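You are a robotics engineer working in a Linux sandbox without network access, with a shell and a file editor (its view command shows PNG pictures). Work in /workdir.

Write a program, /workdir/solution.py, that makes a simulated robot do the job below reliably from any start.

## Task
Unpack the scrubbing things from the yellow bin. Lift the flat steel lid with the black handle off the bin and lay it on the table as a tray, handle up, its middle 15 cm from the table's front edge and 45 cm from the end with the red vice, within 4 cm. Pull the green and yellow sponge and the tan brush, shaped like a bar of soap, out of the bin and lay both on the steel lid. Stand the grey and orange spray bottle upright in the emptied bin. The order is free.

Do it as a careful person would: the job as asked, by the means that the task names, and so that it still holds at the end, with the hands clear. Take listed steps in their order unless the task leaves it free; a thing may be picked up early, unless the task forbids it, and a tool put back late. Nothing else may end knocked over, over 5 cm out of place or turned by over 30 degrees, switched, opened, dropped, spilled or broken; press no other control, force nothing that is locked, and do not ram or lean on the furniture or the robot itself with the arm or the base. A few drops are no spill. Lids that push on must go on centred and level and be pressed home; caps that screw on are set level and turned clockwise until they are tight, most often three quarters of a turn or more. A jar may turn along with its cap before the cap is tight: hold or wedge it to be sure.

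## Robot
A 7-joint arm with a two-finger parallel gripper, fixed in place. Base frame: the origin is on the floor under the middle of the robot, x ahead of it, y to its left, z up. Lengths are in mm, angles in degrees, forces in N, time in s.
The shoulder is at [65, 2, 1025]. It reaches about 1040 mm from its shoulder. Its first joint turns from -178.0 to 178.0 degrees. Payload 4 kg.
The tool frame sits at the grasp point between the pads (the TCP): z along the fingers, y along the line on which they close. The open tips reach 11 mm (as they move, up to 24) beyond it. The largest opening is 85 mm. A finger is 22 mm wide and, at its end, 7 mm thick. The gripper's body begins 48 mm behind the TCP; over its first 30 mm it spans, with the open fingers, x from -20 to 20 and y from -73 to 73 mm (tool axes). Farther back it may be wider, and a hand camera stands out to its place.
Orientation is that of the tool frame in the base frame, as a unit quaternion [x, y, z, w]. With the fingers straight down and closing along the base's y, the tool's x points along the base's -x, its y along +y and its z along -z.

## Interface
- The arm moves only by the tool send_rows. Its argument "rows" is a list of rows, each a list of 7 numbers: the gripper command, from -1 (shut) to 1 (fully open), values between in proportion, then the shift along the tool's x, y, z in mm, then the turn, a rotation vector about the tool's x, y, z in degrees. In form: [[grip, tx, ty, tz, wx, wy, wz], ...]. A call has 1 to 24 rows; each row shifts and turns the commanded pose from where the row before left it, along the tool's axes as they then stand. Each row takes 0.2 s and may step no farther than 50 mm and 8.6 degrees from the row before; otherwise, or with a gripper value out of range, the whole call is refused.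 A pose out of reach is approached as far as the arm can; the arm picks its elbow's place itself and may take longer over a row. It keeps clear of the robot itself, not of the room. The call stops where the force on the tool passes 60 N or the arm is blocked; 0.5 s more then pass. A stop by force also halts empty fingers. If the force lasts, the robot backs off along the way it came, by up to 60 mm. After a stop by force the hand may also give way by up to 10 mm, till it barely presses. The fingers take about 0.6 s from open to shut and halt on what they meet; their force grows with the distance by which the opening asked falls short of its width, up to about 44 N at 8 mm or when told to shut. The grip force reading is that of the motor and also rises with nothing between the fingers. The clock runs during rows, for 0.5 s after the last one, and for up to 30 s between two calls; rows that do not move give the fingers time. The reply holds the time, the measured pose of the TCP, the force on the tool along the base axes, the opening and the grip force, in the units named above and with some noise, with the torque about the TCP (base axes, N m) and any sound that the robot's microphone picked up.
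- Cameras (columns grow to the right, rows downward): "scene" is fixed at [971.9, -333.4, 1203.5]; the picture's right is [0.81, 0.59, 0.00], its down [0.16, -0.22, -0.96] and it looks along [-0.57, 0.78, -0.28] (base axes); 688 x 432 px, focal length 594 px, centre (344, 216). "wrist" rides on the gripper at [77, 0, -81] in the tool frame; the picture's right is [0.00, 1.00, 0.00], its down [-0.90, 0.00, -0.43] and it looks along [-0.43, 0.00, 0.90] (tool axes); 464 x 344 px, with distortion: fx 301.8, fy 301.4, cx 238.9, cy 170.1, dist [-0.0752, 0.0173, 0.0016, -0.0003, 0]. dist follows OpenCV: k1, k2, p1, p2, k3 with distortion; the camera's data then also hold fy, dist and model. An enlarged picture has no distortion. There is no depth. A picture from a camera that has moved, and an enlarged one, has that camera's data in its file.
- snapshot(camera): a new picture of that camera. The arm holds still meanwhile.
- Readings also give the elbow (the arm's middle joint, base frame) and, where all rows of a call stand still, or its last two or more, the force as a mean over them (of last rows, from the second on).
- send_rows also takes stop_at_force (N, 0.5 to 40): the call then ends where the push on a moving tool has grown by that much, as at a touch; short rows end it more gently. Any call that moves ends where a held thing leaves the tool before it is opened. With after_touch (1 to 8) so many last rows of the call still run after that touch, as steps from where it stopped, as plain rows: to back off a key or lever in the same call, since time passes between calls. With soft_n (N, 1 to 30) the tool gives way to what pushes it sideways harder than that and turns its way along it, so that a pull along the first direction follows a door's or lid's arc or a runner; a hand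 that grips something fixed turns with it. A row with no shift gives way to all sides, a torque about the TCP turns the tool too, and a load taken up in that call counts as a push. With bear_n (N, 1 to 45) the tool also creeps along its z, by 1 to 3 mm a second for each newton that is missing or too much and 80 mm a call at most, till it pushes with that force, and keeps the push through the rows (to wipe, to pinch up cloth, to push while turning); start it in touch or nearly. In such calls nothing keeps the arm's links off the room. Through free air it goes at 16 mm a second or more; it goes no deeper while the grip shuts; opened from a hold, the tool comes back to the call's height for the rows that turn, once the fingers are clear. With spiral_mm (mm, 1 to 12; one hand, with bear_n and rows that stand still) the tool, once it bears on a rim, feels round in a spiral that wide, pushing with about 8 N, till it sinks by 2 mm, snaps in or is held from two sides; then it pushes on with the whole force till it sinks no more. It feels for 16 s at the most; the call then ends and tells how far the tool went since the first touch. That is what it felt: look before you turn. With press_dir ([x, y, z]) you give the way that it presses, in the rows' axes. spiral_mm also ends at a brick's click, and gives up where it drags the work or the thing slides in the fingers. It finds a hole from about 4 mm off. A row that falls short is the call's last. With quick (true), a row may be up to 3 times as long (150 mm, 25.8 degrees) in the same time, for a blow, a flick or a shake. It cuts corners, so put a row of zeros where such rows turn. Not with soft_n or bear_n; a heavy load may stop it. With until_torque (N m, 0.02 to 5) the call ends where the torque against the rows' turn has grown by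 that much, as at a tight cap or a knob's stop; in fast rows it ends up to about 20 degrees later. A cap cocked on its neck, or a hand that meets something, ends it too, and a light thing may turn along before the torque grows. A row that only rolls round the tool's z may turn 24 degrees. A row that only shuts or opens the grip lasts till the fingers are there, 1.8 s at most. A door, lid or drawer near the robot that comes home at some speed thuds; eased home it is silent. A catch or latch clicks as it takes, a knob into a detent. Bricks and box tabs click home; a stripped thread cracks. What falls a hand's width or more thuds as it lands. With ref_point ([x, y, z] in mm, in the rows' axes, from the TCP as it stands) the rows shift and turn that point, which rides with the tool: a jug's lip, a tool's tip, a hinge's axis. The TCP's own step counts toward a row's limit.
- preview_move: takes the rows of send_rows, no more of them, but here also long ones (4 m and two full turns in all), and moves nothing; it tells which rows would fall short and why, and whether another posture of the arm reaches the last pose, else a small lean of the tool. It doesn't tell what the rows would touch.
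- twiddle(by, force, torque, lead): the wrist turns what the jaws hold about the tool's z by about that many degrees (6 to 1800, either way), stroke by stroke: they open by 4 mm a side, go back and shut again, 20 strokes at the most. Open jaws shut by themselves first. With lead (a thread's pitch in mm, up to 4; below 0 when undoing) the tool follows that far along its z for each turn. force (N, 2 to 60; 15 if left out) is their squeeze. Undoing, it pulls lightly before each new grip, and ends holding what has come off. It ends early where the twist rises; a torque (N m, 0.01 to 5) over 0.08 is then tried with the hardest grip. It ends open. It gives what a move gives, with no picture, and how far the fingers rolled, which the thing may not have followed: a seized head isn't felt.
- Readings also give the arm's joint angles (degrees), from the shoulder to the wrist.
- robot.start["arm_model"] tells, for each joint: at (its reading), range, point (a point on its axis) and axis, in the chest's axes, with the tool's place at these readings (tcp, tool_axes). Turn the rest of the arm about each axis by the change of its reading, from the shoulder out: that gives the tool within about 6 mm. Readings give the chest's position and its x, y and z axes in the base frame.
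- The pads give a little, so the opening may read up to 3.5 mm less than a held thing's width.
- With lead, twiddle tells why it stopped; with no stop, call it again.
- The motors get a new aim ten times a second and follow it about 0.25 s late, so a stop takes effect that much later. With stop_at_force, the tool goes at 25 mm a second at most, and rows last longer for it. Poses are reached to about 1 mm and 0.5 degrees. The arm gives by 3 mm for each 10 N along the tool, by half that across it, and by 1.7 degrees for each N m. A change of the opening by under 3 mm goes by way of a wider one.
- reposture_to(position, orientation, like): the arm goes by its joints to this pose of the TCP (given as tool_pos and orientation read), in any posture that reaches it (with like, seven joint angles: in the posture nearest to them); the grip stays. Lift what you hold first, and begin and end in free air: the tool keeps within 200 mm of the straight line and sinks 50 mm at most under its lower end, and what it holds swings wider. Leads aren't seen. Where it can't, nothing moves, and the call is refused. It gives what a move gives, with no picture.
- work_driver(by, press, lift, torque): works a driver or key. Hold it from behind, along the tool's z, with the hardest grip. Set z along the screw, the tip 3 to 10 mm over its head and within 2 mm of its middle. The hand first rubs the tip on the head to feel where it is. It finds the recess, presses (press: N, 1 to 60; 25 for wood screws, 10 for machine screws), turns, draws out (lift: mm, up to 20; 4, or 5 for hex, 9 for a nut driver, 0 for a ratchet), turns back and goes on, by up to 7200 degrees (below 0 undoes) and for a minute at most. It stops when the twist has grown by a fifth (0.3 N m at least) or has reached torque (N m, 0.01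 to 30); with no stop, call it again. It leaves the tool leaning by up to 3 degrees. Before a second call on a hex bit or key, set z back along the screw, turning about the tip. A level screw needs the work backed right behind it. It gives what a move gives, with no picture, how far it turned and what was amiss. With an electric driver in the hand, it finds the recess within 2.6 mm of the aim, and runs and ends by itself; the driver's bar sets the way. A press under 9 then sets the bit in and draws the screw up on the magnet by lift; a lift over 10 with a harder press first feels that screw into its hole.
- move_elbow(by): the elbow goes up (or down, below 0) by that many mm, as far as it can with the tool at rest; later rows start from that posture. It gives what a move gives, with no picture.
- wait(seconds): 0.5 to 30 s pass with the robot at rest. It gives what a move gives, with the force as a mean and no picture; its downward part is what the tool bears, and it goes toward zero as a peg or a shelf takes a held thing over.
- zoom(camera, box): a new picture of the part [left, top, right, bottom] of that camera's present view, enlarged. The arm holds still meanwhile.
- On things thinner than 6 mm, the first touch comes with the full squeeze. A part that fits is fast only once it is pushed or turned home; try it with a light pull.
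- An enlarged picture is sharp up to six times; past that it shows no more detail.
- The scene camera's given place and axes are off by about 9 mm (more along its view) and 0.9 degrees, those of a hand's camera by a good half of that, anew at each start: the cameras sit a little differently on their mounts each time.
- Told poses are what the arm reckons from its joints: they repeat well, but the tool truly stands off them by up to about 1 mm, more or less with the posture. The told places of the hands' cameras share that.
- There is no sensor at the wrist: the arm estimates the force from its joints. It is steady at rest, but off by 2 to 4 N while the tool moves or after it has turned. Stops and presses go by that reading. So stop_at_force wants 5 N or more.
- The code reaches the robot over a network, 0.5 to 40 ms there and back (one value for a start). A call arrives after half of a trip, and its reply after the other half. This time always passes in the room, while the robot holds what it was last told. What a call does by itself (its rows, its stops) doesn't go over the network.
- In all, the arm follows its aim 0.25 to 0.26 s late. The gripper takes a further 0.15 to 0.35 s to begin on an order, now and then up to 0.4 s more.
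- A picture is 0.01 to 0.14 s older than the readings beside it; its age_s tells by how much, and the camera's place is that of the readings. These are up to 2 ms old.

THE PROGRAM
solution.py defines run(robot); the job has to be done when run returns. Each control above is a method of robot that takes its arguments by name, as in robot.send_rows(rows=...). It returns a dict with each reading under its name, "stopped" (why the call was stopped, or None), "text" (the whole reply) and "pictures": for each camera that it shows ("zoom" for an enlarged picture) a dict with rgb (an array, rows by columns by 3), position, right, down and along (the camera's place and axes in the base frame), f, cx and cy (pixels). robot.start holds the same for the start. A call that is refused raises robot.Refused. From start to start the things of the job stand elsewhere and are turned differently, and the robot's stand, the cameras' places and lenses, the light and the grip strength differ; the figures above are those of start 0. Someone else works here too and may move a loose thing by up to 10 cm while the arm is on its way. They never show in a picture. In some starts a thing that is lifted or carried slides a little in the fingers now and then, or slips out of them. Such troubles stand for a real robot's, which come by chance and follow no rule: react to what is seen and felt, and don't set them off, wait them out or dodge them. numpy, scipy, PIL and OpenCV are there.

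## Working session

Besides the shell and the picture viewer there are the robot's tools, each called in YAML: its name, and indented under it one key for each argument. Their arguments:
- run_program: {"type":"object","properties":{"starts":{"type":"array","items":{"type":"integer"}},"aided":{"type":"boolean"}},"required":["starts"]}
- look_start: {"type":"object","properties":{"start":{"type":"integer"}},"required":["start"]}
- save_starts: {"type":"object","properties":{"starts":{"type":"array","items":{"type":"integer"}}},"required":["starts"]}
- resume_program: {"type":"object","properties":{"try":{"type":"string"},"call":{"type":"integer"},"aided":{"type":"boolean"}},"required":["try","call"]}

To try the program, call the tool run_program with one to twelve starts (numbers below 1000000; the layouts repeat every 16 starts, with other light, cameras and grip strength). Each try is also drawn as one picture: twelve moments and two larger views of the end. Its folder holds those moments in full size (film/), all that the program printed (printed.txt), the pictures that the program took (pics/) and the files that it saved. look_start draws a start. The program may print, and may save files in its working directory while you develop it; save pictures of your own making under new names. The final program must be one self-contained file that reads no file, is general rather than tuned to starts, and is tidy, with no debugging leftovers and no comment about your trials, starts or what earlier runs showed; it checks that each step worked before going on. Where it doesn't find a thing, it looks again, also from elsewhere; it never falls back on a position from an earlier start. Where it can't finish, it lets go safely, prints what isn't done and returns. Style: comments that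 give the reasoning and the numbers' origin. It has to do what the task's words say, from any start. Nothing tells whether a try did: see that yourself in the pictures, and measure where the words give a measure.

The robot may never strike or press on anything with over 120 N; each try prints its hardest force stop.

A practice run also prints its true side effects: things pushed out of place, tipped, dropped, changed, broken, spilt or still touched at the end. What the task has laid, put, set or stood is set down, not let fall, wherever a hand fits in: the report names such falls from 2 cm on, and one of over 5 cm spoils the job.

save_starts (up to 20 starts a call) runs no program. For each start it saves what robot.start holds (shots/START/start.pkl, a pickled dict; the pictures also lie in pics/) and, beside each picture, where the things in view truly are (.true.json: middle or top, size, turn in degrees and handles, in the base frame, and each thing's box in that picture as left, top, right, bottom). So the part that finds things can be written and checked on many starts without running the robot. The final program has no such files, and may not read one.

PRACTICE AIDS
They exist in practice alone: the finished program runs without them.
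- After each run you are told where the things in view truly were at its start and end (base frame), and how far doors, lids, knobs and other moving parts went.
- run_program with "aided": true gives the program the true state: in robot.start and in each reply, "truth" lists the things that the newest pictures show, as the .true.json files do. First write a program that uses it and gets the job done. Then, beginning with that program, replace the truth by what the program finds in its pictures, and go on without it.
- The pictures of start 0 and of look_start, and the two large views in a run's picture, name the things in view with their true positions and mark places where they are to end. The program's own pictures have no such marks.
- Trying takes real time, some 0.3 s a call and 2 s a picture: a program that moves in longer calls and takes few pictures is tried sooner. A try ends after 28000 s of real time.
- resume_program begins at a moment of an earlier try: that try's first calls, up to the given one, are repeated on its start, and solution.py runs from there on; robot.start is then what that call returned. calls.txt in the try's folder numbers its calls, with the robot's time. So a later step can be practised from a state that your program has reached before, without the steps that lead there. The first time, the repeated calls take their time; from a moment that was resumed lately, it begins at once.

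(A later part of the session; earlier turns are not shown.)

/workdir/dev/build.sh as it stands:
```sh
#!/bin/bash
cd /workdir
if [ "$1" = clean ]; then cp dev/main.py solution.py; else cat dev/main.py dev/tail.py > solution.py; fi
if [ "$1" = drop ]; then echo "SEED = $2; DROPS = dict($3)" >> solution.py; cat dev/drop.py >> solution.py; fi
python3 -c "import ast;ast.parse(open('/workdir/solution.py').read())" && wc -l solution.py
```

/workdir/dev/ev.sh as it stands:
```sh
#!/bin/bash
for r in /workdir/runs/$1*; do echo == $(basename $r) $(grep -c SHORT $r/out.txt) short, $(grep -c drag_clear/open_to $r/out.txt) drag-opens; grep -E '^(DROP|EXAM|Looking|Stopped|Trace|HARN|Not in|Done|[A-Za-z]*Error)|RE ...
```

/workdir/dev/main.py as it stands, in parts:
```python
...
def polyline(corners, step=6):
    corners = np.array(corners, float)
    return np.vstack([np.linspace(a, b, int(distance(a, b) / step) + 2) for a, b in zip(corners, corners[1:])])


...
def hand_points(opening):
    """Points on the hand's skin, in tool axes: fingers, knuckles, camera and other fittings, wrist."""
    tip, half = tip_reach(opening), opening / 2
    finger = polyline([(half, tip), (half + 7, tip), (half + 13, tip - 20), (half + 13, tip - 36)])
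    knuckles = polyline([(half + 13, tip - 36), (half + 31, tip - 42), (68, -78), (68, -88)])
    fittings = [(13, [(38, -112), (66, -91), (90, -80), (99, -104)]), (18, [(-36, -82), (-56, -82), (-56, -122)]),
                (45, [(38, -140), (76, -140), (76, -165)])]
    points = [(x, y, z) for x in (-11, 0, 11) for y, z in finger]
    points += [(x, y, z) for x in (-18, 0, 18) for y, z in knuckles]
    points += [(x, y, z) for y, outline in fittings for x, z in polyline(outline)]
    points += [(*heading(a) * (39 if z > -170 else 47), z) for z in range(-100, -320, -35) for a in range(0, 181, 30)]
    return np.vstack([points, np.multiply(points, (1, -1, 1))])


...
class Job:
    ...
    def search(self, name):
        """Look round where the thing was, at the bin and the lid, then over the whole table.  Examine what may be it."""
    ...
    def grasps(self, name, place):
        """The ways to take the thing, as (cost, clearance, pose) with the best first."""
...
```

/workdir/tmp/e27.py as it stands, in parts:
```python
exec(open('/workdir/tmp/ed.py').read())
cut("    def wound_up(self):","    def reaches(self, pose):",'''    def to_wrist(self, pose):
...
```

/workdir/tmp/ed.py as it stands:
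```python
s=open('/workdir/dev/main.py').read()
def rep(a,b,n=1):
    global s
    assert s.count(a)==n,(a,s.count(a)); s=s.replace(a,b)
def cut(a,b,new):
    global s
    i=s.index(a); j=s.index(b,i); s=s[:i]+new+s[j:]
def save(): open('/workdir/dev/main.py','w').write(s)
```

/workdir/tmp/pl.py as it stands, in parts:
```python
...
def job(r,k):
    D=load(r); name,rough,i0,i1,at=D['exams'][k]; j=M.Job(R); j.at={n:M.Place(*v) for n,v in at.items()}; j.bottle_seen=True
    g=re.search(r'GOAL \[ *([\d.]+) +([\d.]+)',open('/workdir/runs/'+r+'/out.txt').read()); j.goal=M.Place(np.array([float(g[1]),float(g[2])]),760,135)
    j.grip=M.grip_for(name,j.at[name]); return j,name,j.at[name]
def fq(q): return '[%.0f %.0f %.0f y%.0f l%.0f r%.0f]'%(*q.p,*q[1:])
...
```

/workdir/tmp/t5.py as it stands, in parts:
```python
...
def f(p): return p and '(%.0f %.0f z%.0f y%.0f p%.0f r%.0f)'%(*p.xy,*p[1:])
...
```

run_program:
  starts: [110,104,107]
  aided: true

```text
start 110: the program ran to its end; ended at 375 s after 163 calls; force stops 0; side effects: none; picture: runs/020_start110/film.png
truly, at the start (base frame, mm): bath lid middle [363.0, 408.0, 901.0], turned 162.0 degrees; sponge middle [306.0, 427.0, 780.0]; parts brush middle [401.0, 395.0, 781.0], turned 162.0 degrees; degreaser spray middle [599.0, 123.0, 872.0], turned -143.0 degrees; parts bin middle [348.0, 412.0, 822.0], turned -108.0 degrees; brushed motor middle [462.0, 561.0, 779.0], turned 136.0 degrees; degreaser spray trigger middle [623.0, 142.0, 940.0], turned to -0.0 degrees (shut 0.0, open 20.0); phase wire middle [415.0, 600.0, 767.0]; phase wire middle [412.0, 603.0, 766.0]; phase wire middle [408.0, 606.0, 765.0]; ferrite-lead round stepper motor middle [559.0, 487.0, 770.0], turned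 -46.0 degrees; pinion middle [617.0, 435.0, 790.0], turned to -0.0 degrees (shut 0.0, open 360.0); brushless motor middle [440.0, 628.0, 775.0], turned -138.0 degrees; motor bell middle [428.0, 641.0, 774.0], turned to 0.1 degrees (shut 0.0, open 360.0)
truly, at the end (base frame, mm): bath lid middle [116.0, 664.0, 776.0], turned 134.0 degrees; table front strip top [410.0, 340.0, 760.0], turned -45.0 degrees; sponge middle [159.0, 581.0, 782.0]; parts brush middle [153.0, 699.0, 783.0], turned -46.0 degrees; degreaser spray middle [350.0, 420.0, 876.0], turned -108.0 degrees; motor bin top [348.0, 412.0, 764.0], turned -108.0 degrees; degreaser spray trigger middle [360.0, 449.0, 944.0], turned to -0.0 degrees (shut 0.0, open 20.0); parts bin middle [348.0, 412.0, 822.0], turned -108.0 degrees; phase wire middle [415.0, 600.0, 767.0]; phase wire middle [412.0, 603.0, 766.0]; phase wire middle [408.0, 606.0, 765.0]; brushed motor middle [462.0, 561.0, 779.0], turned 136.0 degrees
truly, parts that move: degreaser spray trigger turns from 0 (shut) to 20 (open) degrees: -0 at the start, -0 to -0 on the way, -0 at the end; pinion turns from 0 (shut) to 360 (open) degrees: -0 at the start, -0 to -0 on the way, -0 at the end; motor bell turns from 0 (shut) to 360 (open) degrees: 0.1 at the start, 0.1 to 0.1 on the way, 0.1 at the end; hollow-ended pulley turns from 0 (shut) to 360 (open) degrees: 0 at the start, 0 to 0 on the way, 0 at the end; brass gear turns from 0 (shut) to 360 (open) degrees: 0 at the start, 0 to 0 on the way, 0 at the end; large flanged pulley turns from 0 (shut) to 360 (open) degrees: 0 at the start, 0 to 0 on the way, 0 at the end; vice jaw slides from 0 (shut) to 80 (open) mm: 0 at the start, 0 to 0 on the way, 0 at the end; parts scale tare button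 slides from 0 (shut) to 2 (open) mm: -0 at the start, -0 to -0 on the way, -0 at the end
Done: the lid is on the table with the brush and the sponge on it, and the bottle stands in the bin.
GOAL [115.4 663.6] true [120. 658.]

start 104: the program ran to its end; ended at 371 s after 161 calls; force stops 0; side effects: none; picture: runs/020_start104/film.png
truly, at the start (base frame, mm): bath lid middle [509.0, 270.0, 901.0], turned -34.0 degrees; sponge middle [558.0, 236.0, 780.0]; parts brush middle [476.0, 292.0, 781.0], turned -34.0 degrees; degreaser spray middle [814.0, 70.0, 872.0], turned 161.0 degrees; parts bin middle [521.0, 261.0, 822.0], turned 56.0 degrees
truly, at the end (base frame, mm): bath lid middle [224.0, 624.0, 776.0], turned -45.0 degrees; table front strip top [516.0, 304.0, 760.0], turned -45.0 degrees; sponge middle [146.0, 672.0, 782.0]; parts brush middle [261.0, 659.0, 783.0], turned -45.0 degrees; degreaser spray middle [528.0, 256.0, 876.0], turned 145.0 degrees; degreaser spray trigger middle [553.0, 239.0, 944.0], turned to -0.0 degrees (shut 0.0, open 20.0); parts bin middle [521.0, 261.0, 822.0], turned 56.0 degrees
truly, parts that move: degreaser spray trigger turns from 0 (shut) to 20 (open) degrees: -0 at the start, -0 to -0 on the way, -0 at the end; pinion turns from 0 (shut) to 360 (open) degrees: -0 at the start, -0 to -0 on the way, -0 at the end; hollow-ended pulley turns from 0 (shut) to 360 (open) degrees: 0 at the start, 0 to 0 on the way, 0 at the end; pinion turns from 0 (shut) to 360 (open) degrees: -0 at the start, -0 to -0 on the way, -0 at the end; pinion turns from 0 (shut) to 360 (open) degrees: -0 at the start, -0 to -0 on the way, -0 at the end; pinion turns from 0 (shut) to 360 (open) degrees: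 -0 at the start, -0 to -0 on the way, -0 at the end; motor bell turns from 0 (shut) to 360 (open) degrees: 0.1 at the start, 0.1 to 0.1 on the way, 0.1 at the end; vice jaw slides from 0 (shut) to 80 (open) mm: 0 at the start, 0 to 0 on the way, 0 at the end
Done: the lid is on the table with the brush and the sponge on it, and the bottle stands in the bin.
GOAL [224.2 625. ] true [226. 622.]

start 107: the program ran to its end; ended at 394 s after 161 calls; force stops 0; side effects: none; picture: runs/020_start107/film.png
truly, at the start (base frame, mm): bath lid middle [434.0, 280.0, 901.0], turned 142.0 degrees; sponge middle [386.0, 317.0, 780.0]; parts brush middle [466.0, 256.0, 781.0], turned 142.0 degrees; degreaser spray middle [663.0, 159.0, 872.0], turned -53.0 degrees; parts bin middle [422.0, 289.0, 822.0], turned -128.0 degrees; degreaser spray trigger middle [645.0, 184.0, 940.0], turned to -0.0 degrees (shut 0.0, open 20.0); hollow-ended pulley middle [558.0, 486.0, 790.0], turned to 0.0 degrees (shut 0.0, open 360.0); brushed motor middle [462.0, 561.0, 779.0], turned 136.0 degrees; five-way motor plug middle [550.0, 457.0, 764.0], turned 32.0 degrees
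truly, at the end (base frame, mm): bath lid middle [117.0, 654.0, 776.0], turned 135.0 degrees; table front strip top [410.0, 340.0, 760.0], turned -45.0 degrees; sponge middle [161.0, 573.0, 782.0]; parts brush middle [153.0, 689.0, 783.0], turned -45.0 degrees; degreaser spray middle [418.0, 295.0, 876.0], turned -38.0 degrees; degreaser spray trigger middle [394.0, 314.0, 944.0], turned to -0.0 degrees (shut 0.0, open 20.0); parts bin middle [422.0, 289.0, 822.0], turned -128.0 degrees
truly, parts that move: degreaser spray trigger turns from 0 (shut) to 20 (open) degrees: -0 at the start, -0 to -0 on the way, -0 at the end; hollow-ended pulley turns from 0 (shut) to 360 (open) degrees: 0 at the start, 0 to 0 on the way, 0 at the end; pinion turns from 0 (shut) to 360 (open) degrees: -0 at the start, -0 to -0 on the way, -0 at the end; pinion turns from 0 (shut) to 360 (open) degrees: -0 at the start, -0 to -0 on the way, -0 at the end; pinion turns from 0 (shut) to 360 (open) degrees: -0 at the start, -0 to -0 on the way, -0 at the end; pinion turns from 0 (shut) to 360 (open) degrees: -0 at the start, -0 to -0 on the way, -0 at the end; motor bell turns from 0 (shut) to 360 (open) degrees: 0.1 at the start, 0.1 to 0.1 on the way, 0.1 at the end; large flanged pulley turns from 0 (shut) to 360 (open) degrees: 0 at the start, 0 to 0 on the way, 0 at the end
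Done: the lid is on the table with the brush and the sponge on it, and the bottle stands in the bin.
GOAL [116.8 654.4] true [120. 658.]
```

```bash
cd /workdir; dev/ev.sh 020; for r in runs/020*; do echo $r $(grep -c REPOSTURE $r/out.txt) swings, min elbow $(grep -o ' E[0-9]*' $r/out.txt | tr -d ' E' | sort -n | head -4 | tr '\n' ' '); done; grep -E 'REPOSTURE|REFUSED' runs/020_start110/out.txt | cut -c1-120
```

```text
== 020_start104 0 short, 0 drag-opens
  REFUSED it found no way there; nothing moved
Done
== 020_start107 0 short, 0 drag-opens
Done
== 020_start110 2 short, 0 drag-opens
  REFUSED it found no way there; nothing moved
Done
runs/020_start104 12 swings, min elbow 1210 1210 1210 1212
runs/020_start107 14 swings, min elbow 1189 1189 1189 1226
runs/020_start110 13 swings, min elbow 1199 1200 1200
  #3 REPOSTURE t=10.0 [439.3, 15.9, 1250.2] [ -1 -23  -1 105  -2  50   3] E1413 
  #14 REPOSTURE t=30.5 [221.9, 410.5, 1234.3] [68  6  0 68  0 88  0] E1443 
  #16 REPOSTURE t=39.3 [401.8, 392.2, 1123.7] [ 30  37 -24  45  -3 105 103] E1361 
  #18 REPOSTURE t=45.5 [330.4, 374.1, 1100.1] [46  8 -9 91  2 63 -1] E1442 
  #23 REPOSTURE t=54.6 [325.1, 447.6, 1123.7] [  81   36   31   47    0  104 -101] E1363 
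  #25 REPOSTURE t=62.4 [186.4, 609.4, 1109.8] [ 87  31  17  57 -10  76   6] E1386 
  #32 REPOSTURE t=86.5 [440.4, 181.4, 1099.5] [  96    5   40  114   54   63 -106] E1442 
  #37 REPOSTURE t=103.9 [362.6, 407.6, 1100.1] [ 53  27   0  60   0  92 108] E1398 
  #64 REPOSTURE t=159.4 [397.4, 396.4, 1099.8] [ 65  26  15  65   5  86 -70] E1402 
  #113 REPOSTURE t=271.0 [111.1, 615.4, 1129.0] [ 96  30  22  54 -13  79   7] E1387 
  #125 REPOSTURE t=297.4 [438.9, 181.2, 1100.0] [  96    5   40  114   54   63 -106] E1442 
  #129 REPOSTURE t=309.9 [591.3, 117.4, 1099.8] [17 33 11 51 -6 96 28] E1375 
  REFUSED it found no way there; nothing moved
  #160 REPOSTURE t=369.9 [320.0, 450.3, 1099.9] [60 15  0 81  0 65  0] E1429 
```

```bash
cd /workdir && grep -B3 -A4 'SHORT' runs/020_start110/out.txt | cut -c1-230; tail -12 runs/020_start110/out.txt | cut -c1-170
```

```text
  #9 t=18.2 sweep/travel [73.2, 378.6, 1250.3] F [2.4, 2.7, -0.9] w 85.2 0.1 [ 83 -23  -2 105  -4  50   4] E1413  
  #10 pic 3 sweep
  #11 t=23.1 find_lid/look/travel [210.7, 408.0, 1236.1] F [2.9, 3.9, -0.8] w 85.2 0.1 [176  -9  94  74  13  85  -9] E1440  
  SHORT [ 222.1  410.1 1234.2] [68.4 18.   0. ] [ 210.7  408.  1236.1] [69.9 20.5 -0. ] [176.  -9.  94.  74.  13.  85.  -9.]  out of reach, approached as far as the arm can: row 7 (row 7: joint 1 at its end (1 is at the shoulder);
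  #12 ELBOW [210.8, 408.0, 1236.2] [175  -9  93  74  13  85  -9] 
  #13 t=24.6 find_lid/look/travel [210.9, 408.0, 1236.1] F [1.9, 3.8, -1.1] w 85.2 0.2 [175  -9  93  74  13  85  -9] E1440  
  SHORT [ 222.1  410.1 1234.2] [68.4 18.   0. ] [ 210.9  408.  1236.1] [70.  20.7  0. ] [175.  -9.  93.  74.  13.  85.  -9.]  out of reach, approached as far as the arm can: row 1 (row 1: joint 1 at its end (1 is at the shoulder);
  #14 REPOSTURE t=30.5 [221.9, 410.5, 1234.3] [68  6  0 68  0 88  0] E1443 
  #15 pic 4 find_lid/look
    locate lid 885 1.00 (359 413 z885 y161 p0 r0) true ([363.0, 408.0, 901.0], 162.0)
    locate lid 760 0.17 (29 255 z760 y0 p0 r0) true ([363.0, 408.0, 901.0], 162.0)
    locate bin 760 0.75 (348 413 z760 y161 p0 r0) true ([348.0, 412.0, 822.0], -108.0)
  #157 t=363.5 find/look/travel [347.1, 247.5, 1095.9] F [-1.1, -0.4, 1.7] w 85.2 0.0 [101 -18  85 119 -39  55  98] E1427  
  #158 pic 46 find/look
  #159 t=364.4 find/look/unwind/travel [347.3, 247.5, 1100.3] F [-1.5, -0.3, 2.8] w 85.2 0.0 [100 -18  84 119 -39  56  97] E1428  
  REFUSED it found no way there; nothing moved
  #160 REPOSTURE t=369.9 [320.0, 450.3, 1099.9] [60 15  0 81  0 65  0] E1429 
  #161 t=374.8 find/look/travel [182.3, 413.1, 1095.6] F [-1.5, -0.8, -1.0] w 85.2 0.1 [  89   22  -24   94   54   93 -124] E1416  
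  #162 pic 47 find/look
    locate bottle 762 0.37 (348 413 z762 y71 p0 r0) true ([350.0, 420.0, 876.0], -108.0)
    free bottle 0.41 (351 414 z760 y72 p-1 r-2)
Done: the lid is on the table with the brush and the sponge on it, and the bottle stands in the bin.
GOAL [115.4 663.6] true [120. 658.]
```

```bash
cd /workdir && cp dev/main.py dev/main_020.py && dev/build.sh drop 7 "lid=1, sponge=2, brush=1"
```

```text
1558 solution.py
```

run_program:
  starts: [1,4,7]
  aided: true

```text
start 1: the program ran to its end; ended at 781 s after 320 calls; force stops 0; side effects: bath lid was dropped, not set down; bath lid was let fall 10 cm into its place; picture: runs/021_start1/film.png
truly, at the start (base frame, mm): bath lid middle [318.0, 466.0, 901.0], turned -137.0 degrees; table front strip top [445.0, 304.0, 760.0], turned -45.0 degrees; degreaser spray middle [562.0, 306.0, 872.0], turned 11.0 degrees; degreaser spray trigger middle [532.0, 300.0, 940.0], turned to -0.0 degrees (shut 0.0, open 20.0); parts bin middle [307.0, 456.0, 822.0], turned -47.0 degrees; hollow-ended pulley middle [593.0, 451.0, 790.0], turned to 0.0 degrees (shut 0.0, open 360.0); brushed motor middle [498.0, 525.0, 779.0], turned 136.0 degrees; five-way motor plug middle [585.0, 421.0, 764.0], turned 32.0 degrees; motor lead middle [609.0, 405.0, 766.0]; ferrite-lead round stepper motor middle [594.0, 452.0, 770.0], turned -46.0 degrees; pinion middle [652.0, 399.0, 790.0], turned to -0.0 degrees (shut 0.0, open 360.0)
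truly, at the end (base frame, mm): bath lid middle [151.0, 631.0, 776.0], turned -47.0 degrees; table front strip top [445.0, 304.0, 760.0], turned -45.0 degrees; sponge middle [73.0, 682.0, 799.0]; parts brush middle [190.0, 667.0, 783.0], turned 133.0 degrees; degreaser spray middle [302.0, 449.0, 876.0], turned 42.0 degrees; degreaser spray trigger middle [279.0, 429.0, 944.0], turned to -0.0 degrees (shut 0.0, open 20.0); parts bin middle [308.0, 456.0, 822.0], turned -47.0 degrees
truly, parts that move: degreaser spray trigger turns from 0 (shut) to 20 (open) degrees: -0 at the start, -0 to -0 on the way, -0 at the end; hollow-ended pulley turns from 0 (shut) to 360 (open) degrees: 0 at the start, 0 to 0 on the way, 0 at the end; pinion turns from 0 (shut) to 360 (open) degrees: -0 at the start, -0 to -0 on the way, -0 at the end; motor bell turns from 0 (shut) to 360 (open) degrees: 0.1 at the start, 0.1 to 0.1 on the way, 0.1 at the end; brass gear turns from 0 (shut) to 360 (open) degrees: 0 at the start, 0 to 0 on the way, 0 at the end; large flanged pulley turns from 0 (shut) to 360 (open) degrees: 0 at the start, 0 to 0 on the way, 0 at the end; vice jaw slides from 0 (shut) to 80 (open) mm: 0 at the start, 0 to 0 on the way, 0 at the end; pinion turns from 0 (shut) to 360 (open) degrees: -0 at the start, -0 to -0 on the way, -0 at the end
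 left the fingers.
Looking again: the sponge left the fingers.
Done: the lid is on the table with the brush and the sponge on it, and the bottle stands in the bin.
GOAL [152.8 630. ] true [155. 622.]

start 4: the program ran to its end; ended at 754 s after 313 calls; force stops 0; side effects: parts brush was dropped, not set down; bath lid was dropped, not set down; sponge was dropped, not set down; sponge was let fall 6 cm into its place; picture: runs/021_start4/film.png
truly, at the start (base frame, mm): bath lid middle [512.0, 428.0, 901.0], turned -124.0 degrees; table front strip top [551.0, 340.0, 760.0], turned -45.0 degrees; sponge middle [479.0, 378.0, 780.0]; parts brush middle [535.0, 461.0, 781.0], turned -124.0 degrees; degreaser spray middle [711.0, 265.0, 872.0], turned -146.0 degrees
truly, at the end (base frame, mm): bath lid middle [263.0, 664.0, 776.0], turned -45.0 degrees; table front strip top [551.0, 340.0, 760.0], turned -45.0 degrees; sponge middle [344.0, 617.0, 782.0]; parts brush middle [228.0, 628.0, 783.0], turned -46.0 degrees; degreaser spray middle [511.0, 423.0, 876.0], turned -124.0 degrees; motor bin top [504.0, 415.0, 764.0], turned -34.0 degrees; degreaser spray trigger middle [528.0, 448.0, 944.0], turned to -0.0 degrees (shut 0.0, open 20.0); parts bin middle [504.0, 415.0, 822.0], turned -34.0 degrees; phase wire middle [556.0, 600.0, 767.0]; phase wire middle [553.0, 603.0, 766.0]; phase wire middle [549.0, 606.0, 765.0]; brushed motor middle [604.0, 561.0, 779.0], turned 136.0 degrees
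truly, parts that move: degreaser spray trigger turns from 0 (shut) to 20 (open) degrees: -0 at the start, -0 to -0 on the way, -0 at the end; hollow-ended pulley turns from 0 (shut) to 360 (open) degrees: 0 at the start, 0 to 0 on the way, 0 at the end; pinion turns from 0 (shut) to 360 (open) degrees: -0 at the start, -0 to -0 on the way, -0 at the end; motor bell turns from 0 (shut) to 360 (open) degrees: 0.1 at the start, 0.1 to 0.1 on the way, 0.1 at the end; large flanged pulley turns from 0 (shut) to 360 (open) degrees: 0 at the start, 0 to 0 on the way, 0 at the end; vice jaw slides from 0 (shut) to 80 (open) mm: 0 at the start, 0 to 0 on the way, 0 at the end; pinion turns from 0 (shut) to 360 (open) degrees: -0 at the start, -0 to -0 on the way, -0 at the end; pinion turns from 0 (shut) to 360 (open) degrees: -0 at the start, -0 to -0 on the way, -0 at the end
 left the fingers.
Looking again: the sponge left the fingers.
Done: the lid is on the table with the brush and the sponge on it, and the bottle stands in the bin.
GOAL [258.3 667.9] true [261. 658.]

start 7: the program ran to its end; ended at 505 s after 205 calls; force stops 0; side effects: parts brush was dropped, not set down; parts brush was let fall 10 cm into its place; picture: runs/021_start7/film.png
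truly, at the start (base frame, mm): bath lid middle [365.0, 314.0, 901.0], turned 32.0 degrees; sponge middle [416.0, 346.0, 780.0]; parts brush middle [331.0, 293.0, 781.0], turned 32.0 degrees; degreaser spray middle [628.0, 100.0, 872.0], turned 108.0 degrees; parts bin middle [378.0, 322.0, 822.0], turned 122.0 degrees
truly, at the end (base frame, mm): bath lid middle [158.0, 672.0, 776.0], turned 137.0 degrees; table front strip top [445.0, 304.0, 760.0], turned -45.0 degrees; sponge middle [417.0, 344.0, 780.0]; parts brush middle [203.0, 659.0, 784.0], turned -45.0 degrees; degreaser spray middle [628.0, 100.0, 872.0], turned 108.0 degrees; motor bin top [379.0, 321.0, 764.0], turned 122.0 degrees; parts bin middle [379.0, 321.0, 822.0], turned 122.0 degrees; phase wire middle [450.0, 564.0, 767.0]; brushed motor middle [498.0, 525.0, 779.0], turned 136.0 degrees; phase wire middle [447.0, 567.0, 766.0]; phase wire middle [443.0, 571.0, 765.0]; brushless motor middle [475.0, 592.0, 775.0], turned -138.0 degrees; motor bell middle [464.0, 605.0, 774.0], turned to 0.1 degrees (shut 0.0, open 360.0); pinion middle [523.0, 552.0, 779.0], turned to -0.0 degrees (shut 0.0, open 360.0); large flanged pulley middle [525.0, 641.0, 814.0], turned to 0.0 degrees (shut 0.0, open 360.0); brass gear middle [566.0, 601.0, 818.0], turned to 0.0 degrees (shut 0.0, open 360.0)
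truly, parts that move: degreaser spray trigger turns from 0 (shut) to 20 (open) degrees: -0 at the start, -0 to -0 on the way, -0 at the end; hollow-ended pulley turns from 0 (shut) to 360 (open) degrees: 0 at the start, 0 to 0 on the way, 0 at the end; pinion turns from 0 (shut) to 360 (open) degrees: -0 at the start, -0 to -0 on the way, -0 at the end; motor bell turns from 0 (shut) to 360 (open) degrees: 0.1 at the start, 0.1 to 0.1 on the way, 0.1 at the end; large flanged pulley turns from 0 (shut) to 360 (open) degrees: 0 at the start, 0 to 0 on the way, 0 at the end; vice jaw slides from 0 (shut) to 80 (open) mm: 0 at the start, 0 to 0 on the way, 0 at the end; brass gear turns from 0 (shut) to 360 (open) degrees: 0 at the start, 0 to 0 on the way, 0 at the end; vice screw bar turns from 0 (shut) to 200 (open) degrees: 0 at the start, 0 to 0 on the way, 0 at the end
 again: there is no way to take the lid to its place.
HARNESS gives up Counter({'lid': 6, 'brush': 2})
Not in place, or not seen to be: lid, brush, sponge, bottle.
GOAL [160.1 620.8] true [155. 622.]
```

```bash
cd /workdir; dev/ev.sh 021 40
```

```text
== 021_start1 0 short, 0 drag-opens
  REFUSED it found no way there; nothing moved
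DROP lid [194.5 590.  215.5] bin-local [ -7.8 175.6]
  REFUSED it found no way there; nothing moved
  E0 lid (185 594 z761 y111 p25 r-10) true (181, 598, 843, -69.0, 27)
DROP brush [254.4 597.1 186.3] bin-local [ -55.9 -141.1]
  REFUSED it found no way there; nothing moved
  E1 brush (246 599 z763 y-11 p0 r0) true (244, 599, 783, 169.0, 0)
DROP sponge [205.6 520.5 194. ] bin-local [  31.8 -117.7]
  REFUSED it found no way there; nothing moved
  E2 sponge (218 545 z763 y133 p0 r90) true (218, 543, 799, None, None)
DROP sponge [220.4 541.9 119.8] bin-local [   6.2 -123.1]
  REFUSED it found no way there; nothing moved
  E3 sponge (211 543 z763 y150 p0 r90) true (211, 542, 799, None, None)
  REFUSED it found no way there; nothing moved
Done
== 021_start4 0 short, 0 drag-opens
  REFUSED it found no way there; nothing moved
DROP lid [308.  620.6 185. ] bin-local [ 45.1 277.2]
  REFUSED it found no way there; nothing moved
  E0 lid (308 621 z760 y120 p0 r0) true (309, 619, 776, -60.0, 0)
DROP brush [348.8 563.8 174.8] bin-local [ -34.3 -211.7]
  E1 brush (406 544 z760 y63 p0 r0) true (406, 543, 777, -117.0, 0)
DROP sponge [348.9 623.1 125.9] bin-local [ -83.6 -245.2]
  E2 sponge (347 621 z763 y46 p0 r0) true (347, 620, 782, None, None)
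DROP sponge [348.2 620.7  98.2] bin-local [ -80.6 -243.7]
  E3 sponge (355 622 z763 y43 p0 r0) true (355, 621, 782, None, None)
  REFUSED it found no way there; nothing moved
Done
== 021_start7 0 short, 0 drag-opens
  REFUSED it found no way there; nothing moved
DROP lid [261.  468.9 215.2] bin-local [ -6.  186.6]
  REFUSED it found no way there; nothing moved
  E0 lid (261 467 z759 y82 p22 r-16) true (259, 472, 844, 82.0, 27)
DROP brush [228.  585.1 153.1] bin-local [  9.3 304.3]
  REFUSED it found no way there; nothing moved
  E1 brush (251 580 z763 y120 p0 r-90) true (251, 580, 784, -60.0, 90)
  > the brush is no longer where it was seen.
  REFUSED it found no way there; nothing moved
  E2 brush (203 610 z763 y119 p0 r-90) true (205, 610, 784, -61.0, 90)
  > there is no way to take the lid to its place.
HARNESS gives up Counter({'lid': 6, 'brush': 2})
Not in place, or not seen to be: lid, brush, sponge, bottle.
```

View /workdir/runs/021_start7/film.png

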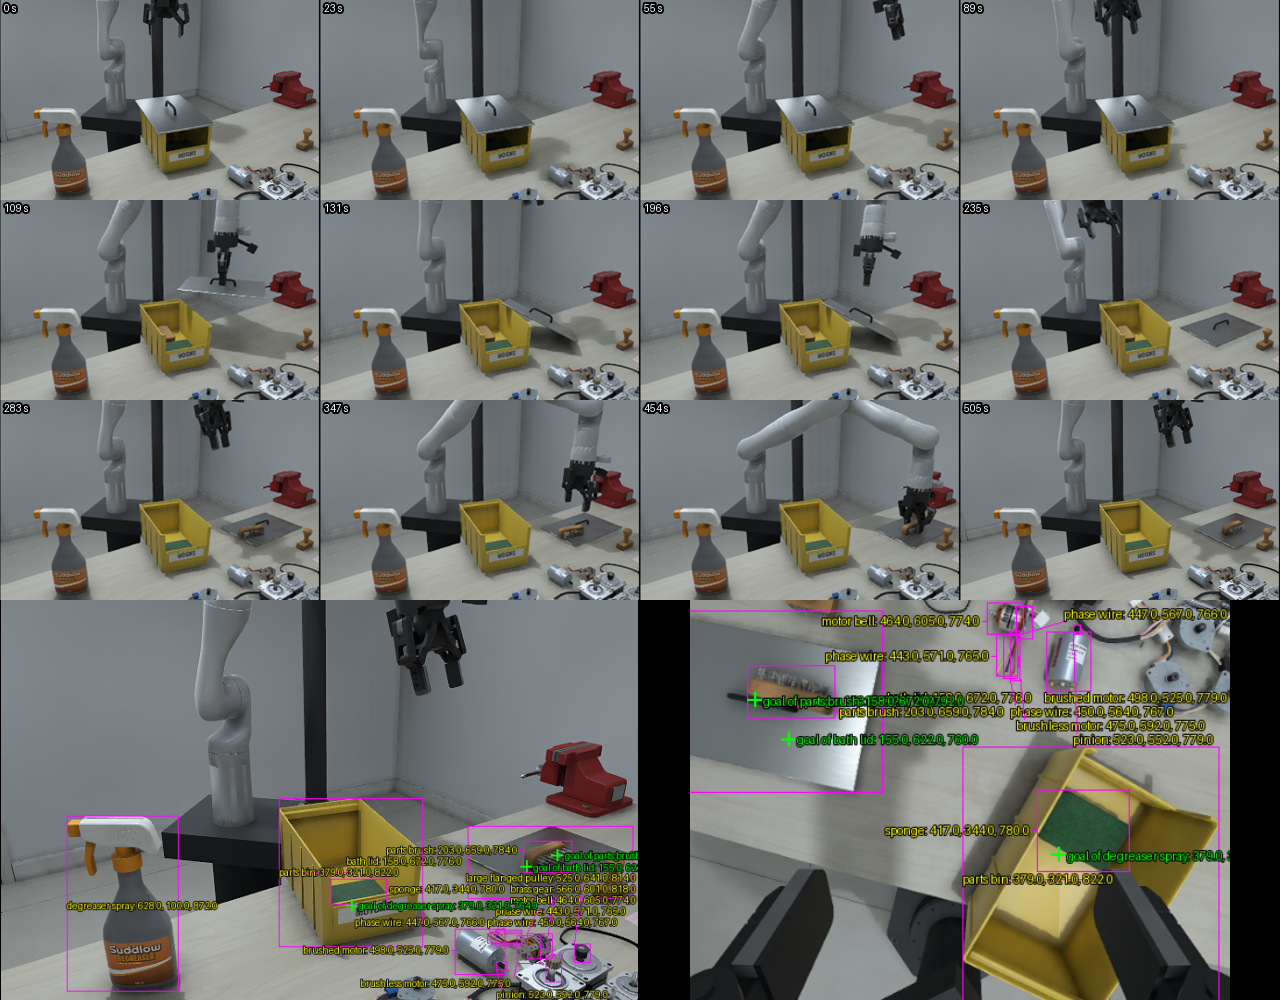

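```bash
cd /workdir && awk '/^EXAM brush/{n++} n>=1' runs/021_start7/out.txt | grep -v -E 'free |locate lid 885' | cut -c1-175 | head -90
```

```text
EXAM brush (251 578 z762 y120 p0 r-90) (251 580 z763 y120 p0 r-90) true (251, 580, 784, -60.0, 90)
  #136 t=347.4 take/approach/travel/hmove [249.1, 581.8, 890.7] F [-0.7, 3.0, -3.6] w 85.3 0.0 [ 68  50 -11  59  10  73  43] E1297  
  #137 t=349.2 take/open_to [249.1, 581.8, 890.9] F [-0.8, 3.0, -4.2] w 58.3 0.1 [ 68  50 -11  59  10  73  43] E1297  
  #138 pic 38 take/still_there
    still 0.71 [-2. -0.  0.] 0.0
  #139 t=352.8 take/feel/hmove [248.8, 582.3, 829.5] F [-1.4, -0.1, 2.6] w 58.3 0.2 [ 68  54 -11  63  11  65  42] E1276  
      truth parts brush [251.0, 580.0, 784.0] -> [205.0, 610.0, 784.0] -61.0 90 rel [-44.  28. -46.]
  #140 pic 39 take/still_there
    still 0.00 [-3. -0.  0.] -2.4
  #141 t=354.0 open_to [248.7, 582.3, 829.4] F [-1.2, -0.4, 2.5] w 58.3 0.2 [ 68  54 -11  63  11  65  42] E1276  
  #142 t=356.5 hmove [248.9, 582.0, 935.0] F [-0.2, -0.3, 2.7] w 58.3 0.0 [ 68  48 -11  55   9  79  44] E1308  
Looking again: the brush is no longer where it was seen.
  #143 t=358.8 unwind/travel/hmove [243.0, 562.1, 1099.8] F [-0.4, -0.9, 2.5] w 58.3 0.0 [ 70  44 -11  31   9 106  46] E1325  
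  #144 REPOSTURE t=361.8 [320.2, 450.6, 1100.3] [59 15 -2 81  0 65  0] E1430 
  #145 t=364.5 find/look/travel/hmove [151.5, 573.1, 1128.7] F [-0.5, -1.1, 3.4] w 58.3 0.1 [ 75  25 -10  63   5  75  -4] E1408  
  #146 t=366.0 find/look/open_to [151.7, 573.0, 1128.9] F [-1.0, -1.1, 2.9] w 85.3 0.0 [ 75  25 -10  63   5  75  -4] E1408  
  #147 pic 40 find/look
    locate lid 760 1.00 (160 620 z760 y135 p0 r0) true ([161.0, 622.0, 776.0], 135.0)
  #148 t=372.0 find/find/look/travel/hmove [270.9, 211.4, 1112.2] F [1.5, -0.3, 4.0] w 85.3 0.0 [ 59 -30   6 126  10  46 -12] E1391  
  #149 pic 41 find/find/look
  #150 t=373.9 find/find/look/travel/hmove [345.2, 287.2, 1128.5] F [1.7, -3.4, 3.8] w 85.3 0.0 [62 -1 16 95  0 68  0] E1446  
  #151 pic 42 find/find/look
    locate bin 760 0.80 (379 321 z760 y32 p0 r0) true ([379.0, 321.0, 822.0], 122.0)
  #152 t=378.7 find/search/look/travel/hmove [234.8, 533.6, 1209.2] F [1.4, -2.3, 2.6] w 85.3 0.1 [75 23  6 50 -3 89  2] E1412  
  #153 pic 43 find/search/look
  #154 REPOSTURE t=384.8 [288.0, 514.8, 1099.7] [ 34  31 -24  68 -24  76  82] E1387 
  #155 t=386.7 find/search/examine/examine/look/travel/hmove [288.0, 515.1, 1017.9] F [-1.7, 1.1, 2.3] w 85.3 0.0 [ 33  35 -25  78 -24  64  89] E1373  
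  #156 pic 44 find/search/examine/examine/look
  #157 t=388.7 find/search/examine/examine/look/unwind/travel/hmove [288.0, 515.1, 1100.5] F [-1.5, 1.8, 2.6] w 85.3 0.0 [ 33  31 -25  68 -23  76  82] E1386  
  REFUSED it found no way there; nothing moved
  #158 REPOSTURE t=393.5 [320.2, 450.4, 1100.1] [58 16 -3 81  1 66  0] E1429 
  #159 t=397.8 find/search/examine/examine/look/travel/hmove [86.8, 562.9, 1017.7] F [-0.4, -2.6, 4.2] w 85.3 0.0 [  99   33  -12   79   45   73 -103] E1380  
  #160 pic 45 find/search/examine/examine/look
  #161 t=399.7 find/search/examine/examine/look/unwind/travel/hmove [87.3, 563.0, 1100.9] F [-0.5, -3.5, 5.1] w 85.3 0.1 [ 97  30 -15  68  44  84 -94] E1391  
  #162 REPOSTURE t=405.2 [193.5, 561.8, 1100.0] [76 23 -2 70  1 69  0] E1411 
  #163 t=406.8 find/search/examine/examine/look/travel/hmove [193.0, 562.0, 1044.7] F [-1.3, -1.6, 3.1] w 85.3 0.1 [75 24 -2 78  1 59 -1] E1408  
  #164 pic 46 find/search/examine/examine/look
EXAM brush (204 609 z762 y120 p0 r-90) (203 610 z763 y119 p0 r-90) true (205, 610, 784, -61.0, 90)
  #165 t=426.3 take/approach/travel/hmove [201.2, 601.4, 890.3] F [-1.5, -0.7, 0.9] w 85.3 0.1 [ 71  51 -13  58  10  73  49] E1292  
  #166 t=427.8 take/open_to [201.3, 601.3, 890.3] F [-1.6, -0.6, 0.9] w 58.3 0.0 [ 71  51 -13  58  10  73  49] E1292  
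  #167 pic 47 take/still_there
    still 0.75 [-3. -0.  0.] 0.0
  #168 t=431.4 take/feel/hmove [203.0, 603.2, 828.6] F [-0.1, 0.1, 1.6] w 58.3 0.0 [ 71  54 -12  62  10  65  49] E1272  
  #169 pic 48 take/still_there
    still 0.71 [-3. -0.  0.] 0.0
  #170 t=433.9 take/feel/hmove [202.2, 603.0, 791.6] F [-0.4, 0.9, 0.1] w 58.3 0.0 [ 72  57 -11  64  11  60  48] E1256  
  #171 t=439.8 take/open_to [202.3, 603.4, 792.4] F [-0.3, 1.5, 3.1] w 41.8 38.6 [ 72  56 -11  65  11  59  48] E1260  
      truth parts brush [205.0, 610.0, 784.0] -> [206.0, 606.0, 784.0] -48.0 90 rel [ 4.  3. -8.]
  #172 t=440.9 take/open_to [202.3, 603.4, 792.4] F [-0.4, 1.6, 3.0] w 41.8 38.6 [ 72  56 -11  65  11  59  48] E1260  
  #173 t=442.6 carry/carry/hmove [202.4, 603.1, 829.4] F [0.7, -1.0, -2.9] w 41.8 38.6 [ 71  54 -12  62  10  64  48] E1273  
      truth bath lid [161.0, 622.0, 776.0] -> [161.0, 622.0, 813.0] 134.0 1 rel [-41.  19. -16.]
      truth parts brush [206.0, 606.0, 784.0] -> [206.0, 606.0, 821.0] -49.0 90 rel [ 4.  3. -8.]
  #174 t=444.8 carry/carry/hmove [203.1, 603.0, 890.6] F [1.0, -0.4, -3.9] w 41.8 39.1 [ 71  51 -12  57  10  74  49] E1291  
      truth bath lid [161.0, 622.0, 813.0] -> [162.0, 622.0, 874.0] 134.0 2 rel [-41.  19. -17.]
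      truth parts brush [206.0, 606.0, 821.0] -> [206.0, 606.0, 882.0] -49.0 89 rel [ 3.  3. -9.]
  #175 t=447.4 carry/carry/deliver/travel/hmove [199.0, 653.6, 889.9] F [1.4, 1.0, -4.7] w 41.8 38.4 [ 74  59 -13  40  11  82  52] E1244  
      truth bath lid [162.0, 622.0, 874.0] -> [157.0, 670.0, 873.0] 138.0 1 rel [-42.  16. -17.]
      truth parts brush [206.0, 606.0, 882.0] -> [202.0, 656.0, 882.0] -45.0 90 rel [ 3.  2. -8.]
  #176 pic 49 carry/carry/deliver/target_moved
    locate lid 760 0.06 (366 706 z760 y67 p0 r0) true ([157.0, 670.0, 873.0], 138.0)
  #177 t=454.4 carry/carry/deliver/set_down/feel/hmove [199.5, 655.6, 792.4] F [-2.2, -2.1, 0.5] w 41.8 39.6 [ 74  64 -12  49  12  68  52] E1214 stopped in row 24: the force o
      truth bath lid [157.0, 670.0, 873.0] -> [158.0, 672.0, 776.0] 137.0 0 rel [-42.  16. -16.]
      truth parts brush [202.0, 656.0, 882.0] -> [202.0, 659.0, 784.0] -45.0 90 rel [ 2.  3. -8.]
  #178 t=455.6 carry/carry/deliver/set_down/feel/hmove [199.5, 655.5, 792.5] F [-0.3, -1.1, 1.1] w 41.8 38.6 [ 74  64 -12  48  12  69  52] E1212 stopped in row 3: the force on
  #179 t=457.1 open_to [199.7, 654.7, 792.5] F [0.4, -1.1, 0.1] w 57.6 0.0 [ 74  64 -12  47  12  70  52] E1209  
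  #180 t=459.9 hmove [199.3, 654.7, 935.0] F [0.8, 0.1, -0.4] w 57.6 0.1 [ 75  58 -13  33  11  89  53] E1247  
  #181 t=462.8 find/look/travel/hmove [153.1, 573.1, 1129.2] F [1.8, -2.1, 2.1] w 57.6 0.1 [76 24 -7 63  3 75 -2] E1407  
  #182 t=464.5 find/look/open_to [153.1, 573.0, 1129.2] F [1.9, -1.8, 2.0] w 85.3 0.1 [76 24 -7 63  3 75 -2] E1407  
  #183 pic 50 find/look
    locate lid 760 1.00 (156 671 z760 y137 p0 r0) true ([158.0, 672.0, 776.0], 137.0)
  #184 t=468.3 hmove [153.2, 573.0, 1129.2] F [1.8, -2.2, 2.2] w 85.3 0.1 [76 24 -7 63  3 75 -2] E1407  
Looking again: there is no way to take the lid to its place.
  #185 REPOSTURE t=470.2 [320.2, 449.5, 1100.4] [59 15 -1 81  0 66  0] E1430 
  #186 t=472.9 find/look/travel/hmove [149.3, 624.9, 1127.7] F [1.9, -2.4, 2.2] w 85.3 0.0 [78 33 -9 50  6 80 -3] E1378  
  #187 pic 51 find/look
    locate lid 760 1.00 (156 671 z760 y137 p0 r0) true ([158.0, 672.0, 776.0], 137.0)
  #188 t=476.6 hmove [149.5, 624.8, 1128.2] F [1.6, -2.6, 2.4] w 85.3 0.1 [78 33 -9 50  6 80 -3] E1379  
Looking again: there is no way to take the lid to its place.
  #189 REPOSTURE t=479.0 [320.4, 450.1, 1100.5] [57 16 -4 81  1 65  0] E1429 
  #190 t=481.8 find/look/travel/hmove [149.2, 624.3, 1127.4] F [0.1, -2.1, 1.5] w 85.3 0.1 [ 77  33 -11  49   7  80  -4] E1377  
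  #191 pic 52 find/look
    locate lid 760 1.00 (155 670 z760 y137 p0 r0) true ([158.0, 672.0, 776.0], 137.0)
  #192 t=485.1 hmove [149.6, 624.0, 1127.5] F [-0.1, -1.9, 1.5] w 85.3 0.0 [ 77  33 -11  50   7  80  -4] E1377  
Looking again: there is no way to take the lid to its place.
  #193 REPOSTURE t=487.6 [319.9, 450.1, 1100.5] [57 15 -4 81  1 65 -1] E1431 
  #194 t=490.3 find/look/travel/hmove [148.2, 624.2, 1128.2] F [1.4, -1.7, -0.1] w 85.3 0.0 [ 77  33 -11  49   7  81  -4] E1378  
  #195 pic 53 find/look
    locate lid 760 1.00 (156 672 z760 y137 p0 r0) true ([158.0, 672.0, 776.0], 137.0)
  #196 t=494.1 hmove [148.6, 623.8, 1128.2] F [1.3, -2.0, 0.1] w 85.3 0.0 [ 77  33 -11  50   7  80  -4] E1377  
Looking again: there is no way to take the lid to its place.
```

```bash
cd /workdir && cat > tmp/t28.py <<'EOF'
import glob,re,numpy as np
for r in sorted(glob.glob('/workdir/runs/0[12]*')):
    try: L=open(r+'/out.txt').read().split('\n')
    except: continue
    last=''
    for l in L:
        if l.startswith('  #') and ' t=' in l: last=l
        m=re.match(r'\s+truth (.*?) \[(.*?)\] -> \[(.*?)\]',l)
        if m:
            a=np.array(eval(m[2]));b=np.array(eval(m[3]))
            if abs(a[2]-b[2])<2 and np.linalg.norm(a-b)>20 and not re.search('carry|drag|deliver|stand_up',last): print(r[14:],l.strip()[6:95],'|',last.strip()[:60])
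EOF
python3 tmp/t28.py | head -40
```

```text
010_start1 parts brush [328.0, 518.0, 781.0] -> [347.0, 497.0, 781.0] -137.0 0 | #7 t=90.8 [343.0, 491.8, 821.9] F [-2.4, 0.0, 3.8] w 0.0 24.
010_start1 parts brush [347.0, 493.0, 781.0] -> [327.0, 516.0, 781.0] -138.0 0 | #30 t=126.3 [322.6, 511.2, 822.0] F [0.4, -1.9, 4.7] w 0.0 2
013_start2 parts brush [489.0, 388.0, 781.0] -> [474.0, 415.0, 781.0] -140.0 0 rel [-14.  28. -66.] | #58 t=119.5 take/feel [488.4, 387.0, 846.7] F [0.9, -0.3, 0.
015_start0 parts brush [312.0, 450.0, 777.0] -> [346.0, 500.0, 777.0] -126.0 0 rel [ 38.  54. -51.] | #219 t=504.7 one_round/one_round/take/feel [308.0, 445.6, 82
016_start4 bath lid [253.0, 669.0, 776.0] -> [233.0, 684.0, 776.0] -43.0 0 rel [-98. 128. -13.] | #345 t=815.6 take/open_to [331.3, 556.2, 788.6] F [1.4, -0.6
016_start4 sponge [330.0, 632.0, 782.0] -> [313.0, 647.0, 782.0] None None rel [-18.  91.  -7.] | #345 t=815.6 take/open_to [331.3, 556.2, 788.6] F [1.4, -0.6
017_start13 parts brush [398.0, 510.0, 781.0] -> [372.0, 492.0, 781.0] -47.0 0 rel [-27. -16. -64.] | #66 t=144.1 take/feel [399.4, 507.8, 845.4] F [-1.6, -0.2, 1
021_start7 parts brush [251.0, 580.0, 784.0] -> [205.0, 610.0, 784.0] -61.0 90 rel [-44.  28. -46.] | #139 t=352.8 take/feel/hmove [248.8, 582.3, 829.5] F [-1.4, 
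```

```bash
cd /workdir && cat > tmp/e28.py <<'EOF'
exec(open('/workdir/tmp/ed.py').read())
rep('''    """Points on the hand's skin, in tool axes: fingers, knuckles, camera and other fittings, wrist."""''',
'''    """Points on the hand, in tool axes: fingers and the gap that they sweep, knuckles, fittings, wrist."""''')
rep("finger = polyline([(half, tip), (half + 7, tip),","finger = polyline([(0, tip), (half + 7, tip),")
save()
EOF
python3 tmp/e28.py; cat > tmp/t29.py <<'EOF'
import sys
sys.path.insert(0,'/workdir/tmp')
from pl import *
j,name,p=job('021_start7',2); print(name,f(p),f(j.at['lid']))
G=j.grasps(name,p); print(len(G))
for c,room,q in G[:4]: print('%.1f %.1f'%(c,room),fq(q))
print(max(g[1] for g in G))
EOF
cat tmp/pl.py | head -20; python3 tmp/t29.py; dev/build.sh drop 11 "bottle=3"
```

```text
import sys
sys.path.insert(0,'/workdir/tmp')
from t5 import *
import re
class R: 
    start=dict(tool_pos=[400,300,1100],orientation=[0,1,0,0],gripper_width=85); Refused=KeyError
def job(r,k):
    D=load(r); name,rough,i0,i1,at=D['exams'][k]; j=M.Job(R); j.at={n:M.Place(*v) for n,v in at.items()}; j.bottle_seen=True
    g=re.search(r'GOAL \[ *([\d.]+) +([\d.]+)',open('/workdir/runs/'+r+'/out.txt').read()); j.goal=M.Place(np.array([float(g[1]),float(g[2])]),760,135)
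    j.grip=M.grip_for(name,j.at[name]); return j,name,j.at[name]
def fq(q): return '[%.0f %.0f %.0f y%.0f l%.0f r%.0f]'%(*q.p,*q[1:])
if __name__=='__main__':
    j,name,p=job('015_start0',6); print(f(p),f(j.at['bin']),M.to_local(j.at['bin'],M.on_thing(name,p,[(0,0,0),(0,0,145),(0,0,209)])))
    G=j.grasps(name,p); print(len(G))
    for c,room,q in G[:6]: print('%.1f %.1f'%(c,room),fq(q))
    print(sorted((round(g[1],1) for g in G))[-5:])
    j,name,p=job('015_start4',11); print(f(p),M.to_local(j.at['bin'],np.r_[p.xy,0]),M.to_local(j.at['bin'],np.r_[j.at['sponge'].xy,0]),j.grip,p.yaw-j.at['bin'].yaw)
    for turn in range(0,360,45):
        o=[]
        for L in (15,30,45,60):
brush (203 610 z763 y119 p0 r-90) (160 620 z760 y135 p0 r0)
2950
31.6 5.3 [214 594 791 y322 l-0 r0]
31.9 5.7 [214 592 791 y322 l-1 r1]
31.9 4.9 [213 595 791 y324 l1 r-0]
31.9 6.0 [215 593 791 y322 l-1 r0]
10.940668598196286
1558 solution.py
```

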